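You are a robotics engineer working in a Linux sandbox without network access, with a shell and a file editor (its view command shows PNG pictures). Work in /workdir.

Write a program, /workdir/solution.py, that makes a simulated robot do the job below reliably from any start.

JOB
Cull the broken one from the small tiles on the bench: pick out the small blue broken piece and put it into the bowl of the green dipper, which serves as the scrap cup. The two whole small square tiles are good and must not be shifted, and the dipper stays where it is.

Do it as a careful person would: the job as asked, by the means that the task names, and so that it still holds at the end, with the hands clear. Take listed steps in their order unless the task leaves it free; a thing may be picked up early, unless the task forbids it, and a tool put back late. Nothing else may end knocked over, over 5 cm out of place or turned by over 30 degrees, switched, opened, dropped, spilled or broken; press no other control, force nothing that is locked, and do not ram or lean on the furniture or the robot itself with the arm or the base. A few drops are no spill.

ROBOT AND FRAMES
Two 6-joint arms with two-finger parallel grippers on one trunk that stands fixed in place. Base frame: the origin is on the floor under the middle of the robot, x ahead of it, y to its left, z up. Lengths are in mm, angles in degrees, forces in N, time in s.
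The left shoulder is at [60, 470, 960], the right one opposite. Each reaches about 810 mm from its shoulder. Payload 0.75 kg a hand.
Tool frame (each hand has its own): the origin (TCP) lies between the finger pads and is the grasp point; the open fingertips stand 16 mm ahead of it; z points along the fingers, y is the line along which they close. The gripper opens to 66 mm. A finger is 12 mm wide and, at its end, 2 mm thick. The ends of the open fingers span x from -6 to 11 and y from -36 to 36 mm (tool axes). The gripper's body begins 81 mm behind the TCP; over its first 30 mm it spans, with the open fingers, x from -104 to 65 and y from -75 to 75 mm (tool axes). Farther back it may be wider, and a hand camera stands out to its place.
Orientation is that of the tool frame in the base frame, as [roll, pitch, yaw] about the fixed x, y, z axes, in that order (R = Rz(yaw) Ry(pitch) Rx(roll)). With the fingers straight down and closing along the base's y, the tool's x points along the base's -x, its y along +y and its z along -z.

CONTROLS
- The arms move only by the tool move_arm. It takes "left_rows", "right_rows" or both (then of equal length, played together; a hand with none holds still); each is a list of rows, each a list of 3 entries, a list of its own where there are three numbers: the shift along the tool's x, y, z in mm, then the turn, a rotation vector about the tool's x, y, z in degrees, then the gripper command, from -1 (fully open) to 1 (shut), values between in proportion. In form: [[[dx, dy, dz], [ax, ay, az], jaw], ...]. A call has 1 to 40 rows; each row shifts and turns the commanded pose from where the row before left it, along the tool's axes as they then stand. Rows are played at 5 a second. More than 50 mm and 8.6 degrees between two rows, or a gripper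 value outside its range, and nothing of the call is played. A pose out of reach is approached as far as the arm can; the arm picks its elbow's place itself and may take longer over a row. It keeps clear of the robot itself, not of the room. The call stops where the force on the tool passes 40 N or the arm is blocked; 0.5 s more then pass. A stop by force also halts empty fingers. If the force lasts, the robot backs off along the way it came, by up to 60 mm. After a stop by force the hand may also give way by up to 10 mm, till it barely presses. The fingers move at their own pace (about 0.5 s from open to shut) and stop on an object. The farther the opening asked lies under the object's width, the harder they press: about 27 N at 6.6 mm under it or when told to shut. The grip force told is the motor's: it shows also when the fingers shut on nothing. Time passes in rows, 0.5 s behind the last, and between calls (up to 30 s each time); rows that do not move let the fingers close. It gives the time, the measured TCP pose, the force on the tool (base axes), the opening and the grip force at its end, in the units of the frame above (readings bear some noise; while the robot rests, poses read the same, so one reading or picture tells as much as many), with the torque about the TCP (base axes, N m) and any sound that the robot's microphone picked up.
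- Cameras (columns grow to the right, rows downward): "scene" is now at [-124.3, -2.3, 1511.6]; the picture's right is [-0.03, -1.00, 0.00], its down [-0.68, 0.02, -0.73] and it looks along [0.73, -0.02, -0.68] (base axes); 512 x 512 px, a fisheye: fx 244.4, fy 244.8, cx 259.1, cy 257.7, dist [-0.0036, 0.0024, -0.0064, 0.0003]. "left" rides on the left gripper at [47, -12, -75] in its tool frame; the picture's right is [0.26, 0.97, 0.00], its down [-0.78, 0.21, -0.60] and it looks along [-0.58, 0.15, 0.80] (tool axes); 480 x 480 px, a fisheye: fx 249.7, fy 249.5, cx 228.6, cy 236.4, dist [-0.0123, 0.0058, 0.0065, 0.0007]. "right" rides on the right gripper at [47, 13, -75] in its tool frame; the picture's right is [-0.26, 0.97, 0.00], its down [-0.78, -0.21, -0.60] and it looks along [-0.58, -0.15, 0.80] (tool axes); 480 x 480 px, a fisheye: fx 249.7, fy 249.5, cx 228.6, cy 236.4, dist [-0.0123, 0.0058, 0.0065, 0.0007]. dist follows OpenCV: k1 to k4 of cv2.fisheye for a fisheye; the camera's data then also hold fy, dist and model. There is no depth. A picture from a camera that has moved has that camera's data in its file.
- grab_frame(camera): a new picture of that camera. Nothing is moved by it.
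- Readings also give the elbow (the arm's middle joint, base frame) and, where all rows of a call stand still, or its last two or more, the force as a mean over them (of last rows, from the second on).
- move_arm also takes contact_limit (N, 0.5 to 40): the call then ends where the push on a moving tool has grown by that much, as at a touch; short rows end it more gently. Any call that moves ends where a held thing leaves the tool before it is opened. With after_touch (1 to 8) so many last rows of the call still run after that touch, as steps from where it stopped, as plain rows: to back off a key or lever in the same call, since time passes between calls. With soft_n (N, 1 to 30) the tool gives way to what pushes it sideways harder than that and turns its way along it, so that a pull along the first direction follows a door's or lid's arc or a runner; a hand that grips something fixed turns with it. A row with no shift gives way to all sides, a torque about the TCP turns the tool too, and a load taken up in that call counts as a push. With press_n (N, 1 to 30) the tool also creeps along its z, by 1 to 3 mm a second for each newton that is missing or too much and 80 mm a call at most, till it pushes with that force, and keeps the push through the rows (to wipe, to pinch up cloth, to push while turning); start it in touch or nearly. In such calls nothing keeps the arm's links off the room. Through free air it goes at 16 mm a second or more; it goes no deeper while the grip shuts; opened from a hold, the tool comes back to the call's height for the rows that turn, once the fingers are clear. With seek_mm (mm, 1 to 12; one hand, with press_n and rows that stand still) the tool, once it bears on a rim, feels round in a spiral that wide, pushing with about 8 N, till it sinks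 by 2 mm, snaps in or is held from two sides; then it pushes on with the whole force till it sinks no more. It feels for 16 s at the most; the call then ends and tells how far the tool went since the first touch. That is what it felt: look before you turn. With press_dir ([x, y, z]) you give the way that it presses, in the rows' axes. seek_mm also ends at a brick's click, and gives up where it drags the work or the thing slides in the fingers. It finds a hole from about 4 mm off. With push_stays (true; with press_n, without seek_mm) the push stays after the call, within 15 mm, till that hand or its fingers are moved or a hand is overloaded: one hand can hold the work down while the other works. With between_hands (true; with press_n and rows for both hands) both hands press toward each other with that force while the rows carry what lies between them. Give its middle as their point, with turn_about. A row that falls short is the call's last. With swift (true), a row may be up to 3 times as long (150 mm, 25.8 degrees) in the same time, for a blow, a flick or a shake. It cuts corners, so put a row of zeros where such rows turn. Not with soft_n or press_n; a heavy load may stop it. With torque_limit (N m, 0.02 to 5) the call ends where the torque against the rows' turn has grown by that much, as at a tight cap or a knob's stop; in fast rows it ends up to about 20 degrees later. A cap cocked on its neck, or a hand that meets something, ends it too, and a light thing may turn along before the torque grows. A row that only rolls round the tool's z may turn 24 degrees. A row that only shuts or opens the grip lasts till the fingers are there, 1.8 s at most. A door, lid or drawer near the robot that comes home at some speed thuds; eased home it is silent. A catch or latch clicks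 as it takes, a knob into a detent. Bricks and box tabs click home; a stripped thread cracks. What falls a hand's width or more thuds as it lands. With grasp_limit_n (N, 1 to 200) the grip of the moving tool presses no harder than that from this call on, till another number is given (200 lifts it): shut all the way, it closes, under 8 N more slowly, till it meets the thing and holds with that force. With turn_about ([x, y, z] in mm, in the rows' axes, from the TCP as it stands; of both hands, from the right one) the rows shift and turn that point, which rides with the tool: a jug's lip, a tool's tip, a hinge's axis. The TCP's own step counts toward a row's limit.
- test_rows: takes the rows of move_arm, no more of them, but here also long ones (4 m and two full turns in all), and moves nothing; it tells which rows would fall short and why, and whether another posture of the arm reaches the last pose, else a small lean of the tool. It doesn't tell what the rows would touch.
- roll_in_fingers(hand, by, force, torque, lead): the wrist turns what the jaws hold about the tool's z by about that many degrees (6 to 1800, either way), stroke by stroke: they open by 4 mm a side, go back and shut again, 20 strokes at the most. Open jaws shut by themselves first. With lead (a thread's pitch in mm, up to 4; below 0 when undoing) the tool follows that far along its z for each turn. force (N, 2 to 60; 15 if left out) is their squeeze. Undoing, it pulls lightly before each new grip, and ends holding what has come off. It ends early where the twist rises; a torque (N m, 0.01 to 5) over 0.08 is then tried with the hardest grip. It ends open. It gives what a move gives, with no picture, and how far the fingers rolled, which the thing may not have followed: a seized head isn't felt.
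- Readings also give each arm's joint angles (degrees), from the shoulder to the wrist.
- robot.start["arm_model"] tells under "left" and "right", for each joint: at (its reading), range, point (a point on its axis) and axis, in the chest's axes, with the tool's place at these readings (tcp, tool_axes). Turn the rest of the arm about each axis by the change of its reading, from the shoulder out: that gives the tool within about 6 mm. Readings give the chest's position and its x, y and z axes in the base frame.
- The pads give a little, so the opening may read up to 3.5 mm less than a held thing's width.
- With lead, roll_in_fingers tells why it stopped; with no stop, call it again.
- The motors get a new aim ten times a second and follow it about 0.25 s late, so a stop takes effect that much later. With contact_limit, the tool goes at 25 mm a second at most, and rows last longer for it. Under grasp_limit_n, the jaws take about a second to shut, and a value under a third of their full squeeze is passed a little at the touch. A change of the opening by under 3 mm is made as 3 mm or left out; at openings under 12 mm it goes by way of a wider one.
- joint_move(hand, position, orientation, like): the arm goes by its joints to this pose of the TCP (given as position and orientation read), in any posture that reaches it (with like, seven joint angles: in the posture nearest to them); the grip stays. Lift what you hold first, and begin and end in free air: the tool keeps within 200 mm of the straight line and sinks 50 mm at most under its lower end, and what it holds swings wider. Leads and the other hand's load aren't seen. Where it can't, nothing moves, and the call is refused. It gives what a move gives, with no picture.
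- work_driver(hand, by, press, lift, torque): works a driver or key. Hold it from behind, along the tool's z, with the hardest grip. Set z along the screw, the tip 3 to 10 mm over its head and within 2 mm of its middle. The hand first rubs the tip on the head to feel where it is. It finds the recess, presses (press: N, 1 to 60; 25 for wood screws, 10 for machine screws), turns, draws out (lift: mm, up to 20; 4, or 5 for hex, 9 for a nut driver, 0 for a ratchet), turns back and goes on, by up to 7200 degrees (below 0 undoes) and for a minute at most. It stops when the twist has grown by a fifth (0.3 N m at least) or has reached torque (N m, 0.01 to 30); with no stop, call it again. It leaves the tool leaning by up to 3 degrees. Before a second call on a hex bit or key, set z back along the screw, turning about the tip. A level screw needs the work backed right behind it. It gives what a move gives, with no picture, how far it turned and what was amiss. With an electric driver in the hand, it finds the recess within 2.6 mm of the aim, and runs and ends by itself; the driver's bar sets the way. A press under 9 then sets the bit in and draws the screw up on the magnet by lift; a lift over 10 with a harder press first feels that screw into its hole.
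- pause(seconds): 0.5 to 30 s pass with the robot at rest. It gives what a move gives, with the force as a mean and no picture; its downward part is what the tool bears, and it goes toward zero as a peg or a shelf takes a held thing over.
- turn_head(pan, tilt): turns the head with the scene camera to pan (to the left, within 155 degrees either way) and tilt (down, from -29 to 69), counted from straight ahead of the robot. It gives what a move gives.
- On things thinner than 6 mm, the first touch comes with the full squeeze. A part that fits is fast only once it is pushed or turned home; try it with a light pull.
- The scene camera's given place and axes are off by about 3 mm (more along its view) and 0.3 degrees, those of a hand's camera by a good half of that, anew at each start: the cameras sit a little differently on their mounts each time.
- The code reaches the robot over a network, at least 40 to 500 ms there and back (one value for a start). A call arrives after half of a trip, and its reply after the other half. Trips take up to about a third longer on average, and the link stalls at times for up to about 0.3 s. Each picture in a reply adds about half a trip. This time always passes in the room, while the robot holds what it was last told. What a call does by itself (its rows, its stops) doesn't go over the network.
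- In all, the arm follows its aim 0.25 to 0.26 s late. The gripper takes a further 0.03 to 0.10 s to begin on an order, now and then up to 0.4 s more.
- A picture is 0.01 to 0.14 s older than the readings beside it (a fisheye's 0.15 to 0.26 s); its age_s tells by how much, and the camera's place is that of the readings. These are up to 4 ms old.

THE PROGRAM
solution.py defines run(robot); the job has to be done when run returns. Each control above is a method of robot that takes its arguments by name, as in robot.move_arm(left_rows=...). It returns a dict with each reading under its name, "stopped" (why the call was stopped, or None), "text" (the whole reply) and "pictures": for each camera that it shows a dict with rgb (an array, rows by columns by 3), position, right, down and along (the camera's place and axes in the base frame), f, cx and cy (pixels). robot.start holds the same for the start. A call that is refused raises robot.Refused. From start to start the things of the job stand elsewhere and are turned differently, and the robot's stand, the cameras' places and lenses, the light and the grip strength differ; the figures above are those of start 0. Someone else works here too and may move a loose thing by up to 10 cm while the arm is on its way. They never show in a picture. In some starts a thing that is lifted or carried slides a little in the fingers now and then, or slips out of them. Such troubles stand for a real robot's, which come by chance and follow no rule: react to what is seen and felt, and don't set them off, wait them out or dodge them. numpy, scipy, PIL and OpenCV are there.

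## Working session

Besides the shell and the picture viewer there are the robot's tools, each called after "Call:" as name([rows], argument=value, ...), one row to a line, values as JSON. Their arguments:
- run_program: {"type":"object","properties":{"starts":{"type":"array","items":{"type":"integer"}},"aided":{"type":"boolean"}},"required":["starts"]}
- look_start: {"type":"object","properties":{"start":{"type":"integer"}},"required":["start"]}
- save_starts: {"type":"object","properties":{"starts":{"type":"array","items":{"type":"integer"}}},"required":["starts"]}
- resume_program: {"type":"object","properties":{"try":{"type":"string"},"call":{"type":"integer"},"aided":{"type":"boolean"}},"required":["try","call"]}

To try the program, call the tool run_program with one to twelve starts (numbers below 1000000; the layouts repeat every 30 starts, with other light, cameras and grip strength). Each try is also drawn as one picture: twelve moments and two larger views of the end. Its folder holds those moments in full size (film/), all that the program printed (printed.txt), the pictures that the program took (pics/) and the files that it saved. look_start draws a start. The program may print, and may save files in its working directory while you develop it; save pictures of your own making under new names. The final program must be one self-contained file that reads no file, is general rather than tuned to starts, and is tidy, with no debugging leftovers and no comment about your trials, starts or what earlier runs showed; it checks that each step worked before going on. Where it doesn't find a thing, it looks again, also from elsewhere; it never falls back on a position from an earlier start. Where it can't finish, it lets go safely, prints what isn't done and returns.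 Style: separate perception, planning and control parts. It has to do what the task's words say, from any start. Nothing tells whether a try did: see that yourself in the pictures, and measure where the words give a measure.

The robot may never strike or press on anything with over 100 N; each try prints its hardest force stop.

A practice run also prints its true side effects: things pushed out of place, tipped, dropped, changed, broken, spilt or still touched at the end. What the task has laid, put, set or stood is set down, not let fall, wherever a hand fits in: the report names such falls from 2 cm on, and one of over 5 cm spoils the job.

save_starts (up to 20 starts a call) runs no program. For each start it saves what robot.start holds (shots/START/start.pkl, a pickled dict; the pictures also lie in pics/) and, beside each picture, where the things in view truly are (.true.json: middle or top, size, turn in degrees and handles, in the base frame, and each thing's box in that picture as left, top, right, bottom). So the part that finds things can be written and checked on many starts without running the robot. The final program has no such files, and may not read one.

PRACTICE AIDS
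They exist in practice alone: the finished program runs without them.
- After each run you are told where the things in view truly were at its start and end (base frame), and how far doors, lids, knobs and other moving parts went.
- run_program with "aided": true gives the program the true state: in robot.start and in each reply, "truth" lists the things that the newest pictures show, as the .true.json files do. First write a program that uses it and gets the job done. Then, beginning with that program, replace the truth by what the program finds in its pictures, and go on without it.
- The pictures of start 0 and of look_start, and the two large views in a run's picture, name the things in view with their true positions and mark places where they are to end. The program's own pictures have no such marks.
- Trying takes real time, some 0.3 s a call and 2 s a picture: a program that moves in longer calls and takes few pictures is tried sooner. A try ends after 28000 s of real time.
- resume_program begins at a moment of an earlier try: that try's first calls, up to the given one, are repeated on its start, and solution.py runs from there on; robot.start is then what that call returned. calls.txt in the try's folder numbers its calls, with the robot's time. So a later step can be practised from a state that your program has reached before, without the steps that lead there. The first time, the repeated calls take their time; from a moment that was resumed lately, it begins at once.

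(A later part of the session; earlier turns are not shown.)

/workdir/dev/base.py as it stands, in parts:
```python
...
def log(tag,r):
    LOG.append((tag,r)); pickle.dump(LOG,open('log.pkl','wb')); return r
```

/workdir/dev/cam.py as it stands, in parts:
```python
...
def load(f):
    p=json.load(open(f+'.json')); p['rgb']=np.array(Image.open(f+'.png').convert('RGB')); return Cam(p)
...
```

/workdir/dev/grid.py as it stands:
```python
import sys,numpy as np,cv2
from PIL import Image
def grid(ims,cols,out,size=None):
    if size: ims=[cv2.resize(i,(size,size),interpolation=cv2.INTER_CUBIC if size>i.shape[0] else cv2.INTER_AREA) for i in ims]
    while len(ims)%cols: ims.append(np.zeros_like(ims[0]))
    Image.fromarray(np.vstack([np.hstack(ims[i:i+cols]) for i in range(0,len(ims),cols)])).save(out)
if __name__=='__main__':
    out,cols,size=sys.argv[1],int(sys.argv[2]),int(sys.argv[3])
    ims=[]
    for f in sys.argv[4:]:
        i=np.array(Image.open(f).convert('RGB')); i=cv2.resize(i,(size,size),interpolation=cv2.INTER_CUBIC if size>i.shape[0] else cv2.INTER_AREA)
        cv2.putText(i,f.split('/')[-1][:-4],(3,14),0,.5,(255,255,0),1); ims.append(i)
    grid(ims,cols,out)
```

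```bash
cd /workdir/dev; cat > p0_head.py <<'E'
"""Cull the blue broken tile piece into the bowl of the green dipper.

The bowl's mouth is hardly wider than the piece, so a hand that holds the piece by
its edges cannot reach in. One hand therefore lifts it by its edges, the other takes
it over by its faces and lowers it end first to the bottom of the bowl.

Lengths are in mm. A pose is a 4 x 4 matrix, in the base frame unless named otherwise.
"""
from dataclasses import dataclass

import cv2
import numpy as np
from scipy.optimize import least_squares, minimize
from scipy.spatial.transform import Rotation

# ----------------------------------------------------------------------------------
# Shapes and geometry
# ----------------------------------------------------------------------------------

AHEAD, LEFT, UP = np.eye(3)
BENCH_Z = 850.0
TILE_THICKNESS = 16.0

# The piece is a prism. Its frame: the origin is the centre of mass, x runs along the
# long side to the sharp corner, y across to the blunt corner, z through the faces.
PIECE_OUTLINE = np.array([(-30.6, -17.6), (34.7, -17.6), (12.0, 26.0), (-23.0, 15.8)])
PIECE_THICKNESS = 18.0
PIECE_CORNERS = np.array([(x, y, side * PIECE_THICKNESS / 2)
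                          for side in (-1, 1) for x, y in PIECE_OUTLINE])

# The bowl's frame: the origin is the middle of the mouth, z points out of it.
MOUTH_RADIUS = 38.0
BOWL_RADIUS = 46.0
BOWL_INSIDE = np.array([(38, 0), (42, -14), (44, -30), (43, -44), (38, -55), (32, -60),
                        (24, -63), (0, -63)], float)
BELLY_DEPTH = 32.0
BELLY_HEIGHT = 38.0
USUAL_BOWL_TILT = np.radians(18)


def unit(v):
    v = np.asarray(v, float)
    return v / (np.linalg.norm(v, axis=-1, keepdims=True) + 1e-12)


def make_pose(rotation=np.eye(3), position=(0, 0, 0)):
    pose = np.eye(4)
    pose[:3, :3], pose[:3, 3] = rotation, position
    return pose


def axes_from(z, x):
    """The rotation with this z axis whose x axis is as near to x as can be."""
    z = unit(z)
    y = unit(np.cross(z, x))
    return np.column_stack([np.cross(y, z), y, z])


def turn(vector):
    return Rotation.from_rotvec(vector).as_matrix()


def turn_between(a, b):
    """The rotation vector, in base axes, that takes pose a's axes to pose b's."""
    return Rotation.from_matrix(b[:3, :3] @ a[:3, :3].T).as_rotvec()


def nudged(pose, shift=(0, 0, 0), rotation=(0, 0, 0)):
    """The pose shifted, and turned about its own origin, along the base axes."""
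    return make_pose(turn(rotation) @ pose[:3, :3], pose[:3, 3] + shift)


def transform(pose, points):
    return np.asarray(points, float) @ pose[:3, :3].T + pose[:3, 3]


def angle_between(a, b):
    return np.arccos(np.clip(unit(a) @ unit(b), -1, 1))


def distance(a, b):
    return np.linalg.norm(a[:3, 3] - b[:3, 3])


E
cat > p1_perc.py <<'E'
# ----------------------------------------------------------------------------------
# Perception
# ----------------------------------------------------------------------------------

class View:
    """One fisheye picture, colour balanced, with the pose of its camera."""

    def __init__(self, picture):
        self.pose = make_pose(axes_from(picture["along"], picture["right"]), picture["position"])
        self.origin = self.pose[:3, 3]
        self.focal = np.array([picture["f"], picture.get("fy", picture["f"])])
        self.centre = np.array([picture["cx"], picture["cy"]])
        self.lens = np.r_[np.asarray(picture.get("dist", np.zeros(4)))[::-1], 1.0]
        self.rgb = self._balanced(np.asarray(picture["rgb"], np.float32))

    @staticmethod
    def _balanced(rgb):
        """Take out the colour cast, judged by the bright, nearly grey pixels."""
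        pixels = cv2.blur(rgb, (3, 3))[::3, ::3].reshape(-1, 3)
        high, low = pixels.max(1), pixels.min(1)
        grey = pixels[(high - low < 0.25 * high) & (high > 90) & (high < 250)]
        if len(grey) < 100:
            return rgb
        bright = grey[grey.sum(1) >= np.median(grey.sum(1))]
        cast = np.median(bright / bright.mean(1, keepdims=True), axis=0)
        clipped = np.clip((rgb.min(2, keepdims=True) - 215) / 35, 0, 1)
        return (rgb / cast * (1 - clipped) + rgb * clipped).astype(np.float32)

    def project(self, points):
        q = (np.asarray(points, float) - self.origin) @ self.pose[:3, :3]
        radius = np.hypot(q[..., 0], q[..., 1]) + 1e-9
        theta = np.arctan2(radius, q[..., 2])
        bent = theta * np.polyval(self.lens, theta ** 2)
        return q[..., :2] * (bent / radius)[..., None] * self.focal + self.centre

    def ray(self, pixels):
        m = (np.asarray(pixels, float) - self.centre) / self.focal
        bent = np.linalg.norm(m, axis=-1, keepdims=True) + 1e-9
        theta = bent
        for _ in range(6):
            theta = bent / np.polyval(self.lens, theta ** 2)
        return np.concatenate([m * np.sin(theta) / bent, np.cos(theta)], -1) @ self.pose[:3, :3].T

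    def at_height(self, pixels, z):
        ray = self.ray(pixels)
        return self.origin + ray * (z - self.origin[2]) / np.minimum(ray[..., 2:], -1e-3)


class CloseUp:
    """A distortion-free crop of a view around a point, at a fixed scale there."""

    SCALE = 2.0  # pixels per mm

    def __init__(self, view, target, reach):
        self.origin = view.origin
        self.axes = axes_from(target - view.origin, view.pose[:3, 0])
        self.focal = self.SCALE * np.linalg.norm(target - view.origin)
        self.middle = int(reach * self.SCALE)
        steps = np.arange(2 * self.middle + 1)
        source = view.project(self.origin + self.ray(np.stack(np.meshgrid(steps, steps), -1)))
        source = source.astype(np.float32)
        rgb = cv2.remap(view.rgb, source[..., 0], source[..., 1], cv2.INTER_LINEAR)
        self.rgb = cv2.GaussianBlur(rgb, (0, 0), 0.8)

    def project(self, points):
        q = (points - self.origin) @ self.axes
        return q[..., :2] / np.maximum(q[..., 2:], 1.0) * self.focal + self.middle

    def ray(self, pixels):
        m = (np.asarray(pixels, float) - self.middle) / self.focal
        return unit(np.concatenate([m, np.ones_like(m[..., :1])], -1)) @ self.axes.T

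    def sample(self, pixels):
        pixels = pixels.astype(np.float32)
        return cv2.remap(self.rgb, pixels[..., 0], pixels[..., 1], cv2.INTER_LINEAR)


def blueness(rgb):
    red, green, blue = np.moveaxis(rgb, -1, 0)
    return (blue - red - 2 * np.maximum(green - blue, 0)) / (blue + 60)


def greenness(rgb):
    red, green, blue = np.moveaxis(rgb, -1, 0)
    return (green - np.maximum(red, blue)) / (green + 25)


def blobs(mask, gap):
    """The pixels (column, row) of each patch of the mask; gaps this wide are bridged."""
    joined = cv2.dilate(mask.astype(np.uint8), np.ones((gap, gap), np.uint8))
    count, labels = cv2.connectedComponents(joined)
    found = [np.argwhere(mask & (labels == i))[:, ::-1] for i in range(1, count)]
    return sorted(found, key=len, reverse=True)


def over_bench(point):
    return 340 < point[0] < 690 and -480 < point[1] < 300


def spot_piece(view, near=None, within=np.inf):
    """Roughly where the piece lies: the biggest blue patch of about its size."""
    height = BENCH_Z + 35 if near is None else near[2]
    blue = blueness(cv2.GaussianBlur(view.rgb, (0, 0), 0.7))
    best, best_score = None, 0.0
    for pixels in blobs(blue > 0.07, 3):
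        place = view.at_height(pixels.mean(0), height)
        if not over_bench(place) or (near is not None and np.linalg.norm(place - near) > within):
            continue
        pixel_size = np.linalg.norm(place - view.origin) / view.focal[0]
        score = blue[pixels[:, 1], pixels[:, 0]].sum() * pixel_size ** 2
        if 200 < len(pixels) * pixel_size ** 2 < 5000 and score > best_score:
            best, best_score = place, score
    return best


def resting_poses(place, turns):
    """The ways the piece can rest around a place: on either face or on a side."""
    downs = [UP, -UP]
    for start, end in zip(PIECE_OUTLINE, np.roll(PIECE_OUTLINE, -1, 0)):
        downs.append(unit([end[1] - start[1], start[0] - end[0], 0]))
    return [make_pose(turn(UP * yaw) @ axes_from(-down, AHEAD + LEFT).T, place)
            for down in downs for yaw in np.linspace(0, 2 * np.pi, turns, endpoint=False)]


@dataclass
class Doubt:
    """How far a guessed pose may be off: shifts and turns along these axes."""
    shift: tuple
    degrees: tuple
    axes: np.ndarray

    def apply(self, pose, x):
        return nudged(pose, self.axes @ (x[:3] * self.shift),
                      self.axes @ np.radians(x[3:] * self.degrees))


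@dataclass
class Sighting:
    pose: np.ndarray
    quality: float


class PieceFitter:
    """Fits the piece's prism to a close-up: first to its blue, then to its edges."""

    DIRECTIONS = np.array([(np.cos(a), np.sin(a)) for a in np.arange(32) * np.pi / 16])

    def __init__(self, view, place):
        self.crop = CloseUp(view, place, 75)
        patches = blobs(blueness(self.crop.rgb) > 0.07, 9)
        patches = [p for p in patches if len(p) > 150]
        self.blue = max(patches, key=self._prominence) if patches else None
        self.dark = max(45.0, 0.3 * np.percentile(self.crop.rgb.max(2), 90))

    def _prominence(self, pixels):
        off = np.linalg.norm(pixels.mean(0) - self.crop.middle) / CloseUp.SCALE
        return len(pixels) / (1 + (off / 35) ** 2)

    def fit(self, guesses, doubt):
        """The best fit that starts from one of the guessed poses, or None."""
        if self.blue is None:
            return None
        extent = np.percentile(self.blue @ self.DIRECTIONS.T, 99.8, axis=0)
        rough = sorted((self._fit_blue(guess, doubt, extent) for guess in guesses),
                       key=lambda fit: fit[0])
        fits = [self._fit_edges(guess, doubt, x, extent) for _, guess, x in rough[:6]]
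        return max(fits, key=lambda sighting: sighting.quality)

    def _corners(self, pose):
        return self.crop.project(transform(pose, PIECE_CORNERS))

    def _spare(self, pose, extent):
        """By how many pixels the prism reaches beyond the blue, in each direction."""
        return (self._corners(pose) @ self.DIRECTIONS.T).max(0) - extent

    def _fit_blue(self, guess, doubt, extent):
        def residuals(x):
            spare = self._spare(doubt.apply(guess, x), extent)
            return np.r_[np.where(spare < 0, spare / 2, np.log1p(np.abs(spare) / 4)), x]

        result = least_squares(residuals, np.zeros(6), method="lm", max_nfev=70)
        return result.cost, guess, result.x

    def _edge_points(self, pose, reach):
        """Points on the prism's outline, with the picture's strongest edge near each."""
        hull = cv2.convexHull(self._corners(pose).astype(np.float32), returnPoints=False)[:, 0]
        model = []
        for a, b in zip(PIECE_CORNERS[hull], PIECE_CORNERS[np.roll(hull, -1)]):
            count = max(2, int(np.ptp(self.crop.project(transform(pose, [a, b])), axis=0).max() / 5))
            model += [(a + (b - a) * (i + 0.5) / count, unit(b - a)) for i in range(count)]
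        points, along = np.array(model).transpose(1, 0, 2)
        pixels = self.crop.project(transform(pose, points))
        tangent = unit(self.crop.project(transform(pose, points + along)) - pixels)
        normal = tangent[:, ::-1] * (1, -1)
        offsets = np.arange(-reach - 1, reach + 1.25, 0.5)
        line = pixels[:, None] + normal[:, None] * offsets[:, None]
        colour = np.mean([self.crop.sample(line + tangent[:, None] * s) for s in (-2, 0, 2)], 0)
        tone = np.log(colour + 30)
        change = tone[:, 4:] - tone[:, :-4]
        shade = change.mean(2, keepdims=True)
        strength = np.sqrt(shade[..., 0] ** 2 + 3 * ((change - shade) ** 2).sum(2))
        offsets = offsets[2:-2]
        best = (strength * np.exp(-0.5 * (offsets / reach) ** 2)).argmax(1)
        weight = np.clip(strength[np.arange(len(best)), best] / 0.12, 0, 1)
        hidden = colour[:, :len(offsets) // 2].max(2).min(1) < self.dark
        return points, normal, pixels + normal * offsets[best, None], weight * ~hidden, hidden

    def _fit_edges(self, guess, doubt, x, extent):
        for reach in (9, 6, 4, 3):
            points, normal, edge, weight, hidden = self._edge_points(doubt.apply(guess, x), reach)

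            def misses(x):
                pixels = self.crop.project(transform(doubt.apply(guess, x), points))
                return ((pixels - edge) * normal).sum(1)

            def residuals(x):
                miss = misses(x)
                robust = np.sign(miss) * np.sqrt(np.log1p((miss * 3 / reach) ** 2))
                overflow = np.minimum(self._spare(doubt.apply(guess, x), extent) + 3, 0)
                return np.r_[weight * robust, overflow / 2, x]

            x = least_squares(residuals, x, method="lm", max_nfev=70).x
        pose = doubt.apply(guess, x)
        matched = (weight * (np.abs(misses(x)) < 1.5)).sum() / max((~hidden).sum(), len(hidden) / 2)
        overflow = np.maximum(-self._spare(pose, extent) - 3, 0).mean()
        return Sighting(pose, matched - 0.2 * overflow - 0.005 * x @ x)


def find_resting_piece(view, place):
    """The pose of the piece that rests near a place, any way up."""
    fitter = PieceFitter(view, place)
    if fitter.blue is None:
        return None
    ray = fitter.crop.ray(fitter.blue.mean(0))
    place = view.origin + ray * np.linalg.norm(place - view.origin)
    doubt = Doubt((20, 20, 20), (3, 3, 30), np.eye(3))
    return fitter.fit(resting_poses(place, 8), doubt)


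def track_piece(view, guess, shift, degrees):
    """The pose of the piece, known to within about so many mm and degrees."""
    doubt = Doubt(np.ones(3) * shift, np.ones(3) * degrees, guess[:3, :3])
    return PieceFitter(view, guess[:3, 3]).fit([guess], doubt)


def spot_bowl(view):
    """Roughly how the bowl stands, from the dipper's outline; it leans to its handle."""
    green = greenness(cv2.GaussianBlur(view.rgb, (0, 0), 0.7)) > 0.07
    for pixels in blobs(green, 3)[:5]:
        mask = np.zeros(green.shape, np.uint8)
        mask[pixels[:, 1], pixels[:, 0]] = 1
        mask = cv2.morphologyEx(mask, cv2.MORPH_CLOSE, np.ones((5, 5), np.uint8))
        outline = max(cv2.findContours(mask, cv2.RETR_EXTERNAL, cv2.CHAIN_APPROX_NONE)[0], key=len)
        depth = cv2.distanceTransform(cv2.fillPoly(mask, [outline], 1), cv2.DIST_L2, 5)
        core = np.argwhere(depth > 0.8 * depth.max())[:, ::-1].mean(0)
        belly = view.at_height(core, BENCH_Z + BELLY_HEIGHT)
        radius = depth.max() * np.linalg.norm(belly - view.origin) / view.focal[0]
        if not over_bench(belly) or not 0.55 < radius / BOWL_RADIUS < 1.4:
            continue
        spread = view.at_height(pixels, BENCH_Z + 25) - belly
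        handle = spread[np.linalg.norm(spread[:, :2], axis=1) > BOWL_RADIUS + 35]
        toward = unit(handle.mean(0) * (1, 1, 0)) if len(handle) > 5 else np.zeros(3)
        axis = unit(UP + toward * np.tan(USUAL_BOWL_TILT))
        return make_pose(axes_from(axis, AHEAD), belly + axis * BELLY_DEPTH)
    return None


def find_mouth(view, guess, degrees):
    """The pose of the bowl's mouth, from the border of the deep green inside it."""
    crop = CloseUp(view, guess[:3, 3], 85)
    inside = greenness(crop.rgb) > 0.36
    patches = [p for p in blobs(inside, 3) if len(p) > 500]
    if not patches:
        return None
    pixels = np.vstack(patches).astype(np.int32)
    hull = cv2.fillConvexPoly(np.zeros(inside.shape, np.uint8), cv2.convexHull(pixels), 1)
    border = cv2.findContours(hull, cv2.RETR_EXTERNAL, cv2.CHAIN_APPROX_NONE)[0][0][::2, 0]
    near = cv2.dilate(inside.astype(np.uint8), np.ones((3, 3), np.uint8))
    lip = cv2.dilate(crop.rgb.max(2), np.ones((7, 7), np.uint8)) > 1.15 * crop.rgb.max(2)
    border = border[(near > 0)[border[:, 1], border[:, 0]] & lip[border[:, 1], border[:, 0]]]
    if len(border) < 40:
        return None
    rays = crop.ray(border)
    doubt = Doubt((25, 25, 25), (degrees, degrees, 1), guess[:3, :3])
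    circle = np.array([(np.cos(a), np.sin(a), 0) for a in np.arange(720) * np.pi / 360])

    def misses(x):
        pose = doubt.apply(guess, x)
        along = ((pose[:3, 3] - crop.origin) @ pose[:3, 2]) / (rays @ pose[:3, 2])
        radial = crop.origin + rays * along[:, None] - pose[:3, 3]
        rim = pose[:3, 3] + MOUTH_RADIUS * unit(radial)
        tangent = unit(crop.project(rim + np.cross(pose[:3, 2], unit(radial))) - crop.project(rim))
        return ((border - crop.project(rim)) * tangent[:, ::-1] * (1, -1)).sum(1)

    def residuals(x, tolerance):
        miss = misses(x)
        return np.r_[0.5 * np.sign(miss) * np.sqrt(np.log1p((miss / tolerance) ** 2)), x]

    start = crop.origin + crop.ray(pixels.mean(0)) * crop.focal / CloseUp.SCALE
    x = np.r_[(start - guess[:3, 3]) @ guess[:3, :3] / doubt.shift, 0, 0, 0]
    for tolerance in (6, 2.5, 1):
        x = least_squares(residuals, x, args=(tolerance,), method="lm").x
    pose = doubt.apply(guess, x)
    seen = (rays[np.abs(misses(x)) < 1.5] - unit(pose[:3, 3] - crop.origin)) @ crop.axes
    sectors = np.unique((np.arctan2(seen[:, 1], seen[:, 0]) // (np.pi / 12)))
    return Sighting(pose, len(sectors) / 24)


E
cat > viz.py <<'E'
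import numpy as np,cv2,json
from PIL import Image
from grid import grid
def loadpic(f):
    p=json.load(open(f+'.json')); p['rgb']=np.array(Image.open(f+'.png').convert('RGB')); return p
def draw(S,view,place,pieces=(),mouths=(),text='',reach=75,size=300,gamma=1):
    c=S.CloseUp(view,np.array(place,float),reach); im=(255*np.clip(c.rgb/255,0,1)**gamma).astype(np.uint8); k=size/im.shape[0]
    im=cv2.resize(im,(size,size),interpolation=cv2.INTER_CUBIC)
    P=lambda X:(((c.project(X)+.5)*k-.5)*16).astype(np.int32)
    for T,col in zip(pieces,[(255,0,0),(255,255,0)]):
        if T is None: continue
        q=P(S.transform(T,S.PIECE_CORNERS))
        cv2.polylines(im,[q[:4],q[4:]]+[q[[i,i+4]] for i in range(4)],True,col,1,cv2.LINE_AA,4)
    a=np.linspace(0,6.283,60)
    for T,col in zip(mouths,[(255,0,255),(255,255,0)]):
        if T is None: continue
        cv2.polylines(im,[P(S.transform(T,np.c_[np.cos(a),np.sin(a),0*a]*S.MOUTH_RADIUS)),P(S.transform(T,[[0,0,0],[0,0,-63]]))],True,col,1,cv2.LINE_AA,4)
    cv2.putText(im,text,(3,14),0,.45,(0,0,0),3);cv2.putText(im,text,(3,14),0,.45,(255,255,0),1)
    return im
E
cat > t4.py <<'E'
import os,glob,time
os.system('cat p0_head.py p1_perc.py > S.py')
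import S
from viz import *
ims=[]
files=[('../runs/003_start0/pics/'+n,[501,-131,891]) for n in ['007_right','012_right','015_right','018_right','025_left']]+[('../runs/004_start20/pics/'+n,[501,-131,891]) for n in ['006_left','008_left','023_right','032_right']]
for s in [1,2,3,6,7,10,11,13,15,17,19,22,23,24,26]:
    th={t['name']:t for t in json.load(open(f'../shots/{s}/pics/000_right.true.json'))['things']}
    files.append((f'../shots/{s}/pics/000_right',th['broken tile piece']['centre']))
for f,pl in files:
    v=S.View(loadpic(f)); t=time.time(); pl=np.array(pl,float)
    sp=S.spot_piece(v,pl,80)
    r=S.find_resting_piece(v,pl if sp is None else sp)
    if r: print(f[-24:],None if sp is None else (sp-pl).round(),(r.pose[:3,3]-pl).round(1),r.pose[:3,0].round(2),r.pose[:3,2].round(2),round(r.quality,2),round(time.time()-t,1))
    ims.append(draw(S,v,pl if r is None else r.pose[:3,3],[r.pose] if r else [],text=f[-22:],reach=55))
grid(ims,6,'../v.png')
E
python3 t4.py
```

```text
03_start0/pics/007_right [-9. -1.  0.] [-5.3 -2.4 -9.6] [ 0.06 -1.    0.01] [0.04 0.01 1.  ] 0.95 0.5
03_start0/pics/012_right [-7. -3.  0.] [-2.8 -5.2 -7.7] [ 0.06 -1.   -0.01] [ 0.07 -0.01  1.  ] 0.95 0.5
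03_start0/pics/015_right [-6.  1.  0.] [-5.8  0.9 -5.6] [ 0.09 -1.   -0.02] [ 0.06 -0.01  1.  ] 0.98 0.5
03_start0/pics/018_right [-2. -2.  0.] [-2.5 -0.6 -4.5] [ 0.07 -1.    0.  ] [0.05 0.01 1.  ] 0.95 0.5
003_start0/pics/025_left [-12.  19.   0.] [ -6.    1.8 -13.1] [ 0.02 -1.   -0.07] [ 0.01 -0.07  1.  ] 0.97 0.5
04_start20/pics/006_left [  3. -14.   0.] [  1.1 -13.4   1.8] [ 0.09 -1.    0.04] [0.   0.04 1.  ] 0.95 0.5
04_start20/pics/008_left [  3. -27.   0.] [  1.7 -15.4   6.1] [ 0.07 -1.    0.05] [0.03 0.06 1.  ] 0.89 0.5
4_start20/pics/023_right [12. 22.  0.] [12.1 20.2 -1.4] [ 0.16 -0.99  0.02] [-0.02  0.01  1.  ] 0.99 0.5
4_start20/pics/032_right [11. 23.  0.] [11.4 20.7 -1.4] [ 0.17 -0.98  0.  ] [-0.02 -0.    1.  ] 0.98 0.8
./shots/1/pics/000_right [-34.  15.   0.] [-28.3  13.   -6.1] [ 0.09 -0.99 -0.07] [ 0.18 -0.06  0.98] 0.84 0.8
./shots/2/pics/000_right [  3. -21.   0.] [ -0.4 -22.4   4.4] [-0.   -1.    0.02] [-0.01  0.02  1.  ] 0.71 0.4
./shots/3/pics/000_right [ 46. -23.   0.] [ 34.  -27.6   8.5] [ 0.01 -1.    0.05] [-0.04  0.05  1.  ] 0.78 0.5
./shots/6/pics/000_right [-15.  24.   0.] [-9.8 22.9 -8.5] [ 0.05 -1.   -0.02] [-0.   -0.02  1.  ] 0.91 0.5
./shots/7/pics/000_right [-5. -0.  0.] [-5.   1.6 -5. ] [-0.14  0.17  0.98] [-0.85 -0.53 -0.03] 0.6 0.5
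/shots/10/pics/000_right [-12.  15.   0.] [-14.9  10.   -0.8] [-0.09 -0.99  0.08] [-1.    0.09 -0.02] 0.64 0.5
/shots/11/pics/000_right [-5.  7.  0.] [-85.    6.6 106.5] [ 0.35  0.41 -0.84] [-0.72  0.69  0.05] 0.55 0.6
/shots/13/pics/000_right [-4.  7.  0.] [-1.3  6.  -3.4] [ 0.11 -0.99 -0.01] [ 0.   -0.01  1.  ] 0.89 0.4
/shots/15/pics/000_right [-3. -3.  0.] [ 1.8  0.5 -9.5] [ 0.01 -1.    0.01] [-0.02  0.01  1.  ] 0.85 0.5
/shots/17/pics/000_right [  5. -19.   0.] [  3.5 -22.   -0.8] [ 0.03 -1.    0.01] [0.02 0.01 1.  ] 0.63 0.5
/shots/19/pics/000_right [4. 9. 0.] [-7.2  7.8 10.6] [ 0.02 -1.   -0.06] [ 0.02 -0.06  1.  ] 0.7 0.5
/shots/22/pics/000_right [-4.  5.  0.] [ 2.5  3.6 -8.7] [ 0.05 -1.    0.01] [0.02 0.01 1.  ] 0.91 0.7
/shots/23/pics/000_right [-29.   8.   0.] [-20.5   4.4   1.7] [ 0.77 -0.64  0.03] [-0.64 -0.77  0.01] 0.33 1.1
/shots/24/pics/000_right [-3. -3.  0.] [-2.2 -8.4 -5.1] [-0.11 -0.99  0.04] [-0.99  0.11 -0.03] 0.5 0.6
/shots/26/pics/000_right [15.  8.  0.] [ 3.   7.9 11.2] [ 0.09 -1.   -0.02] [ 0.04 -0.02  1.  ] 0.79 0.4
```

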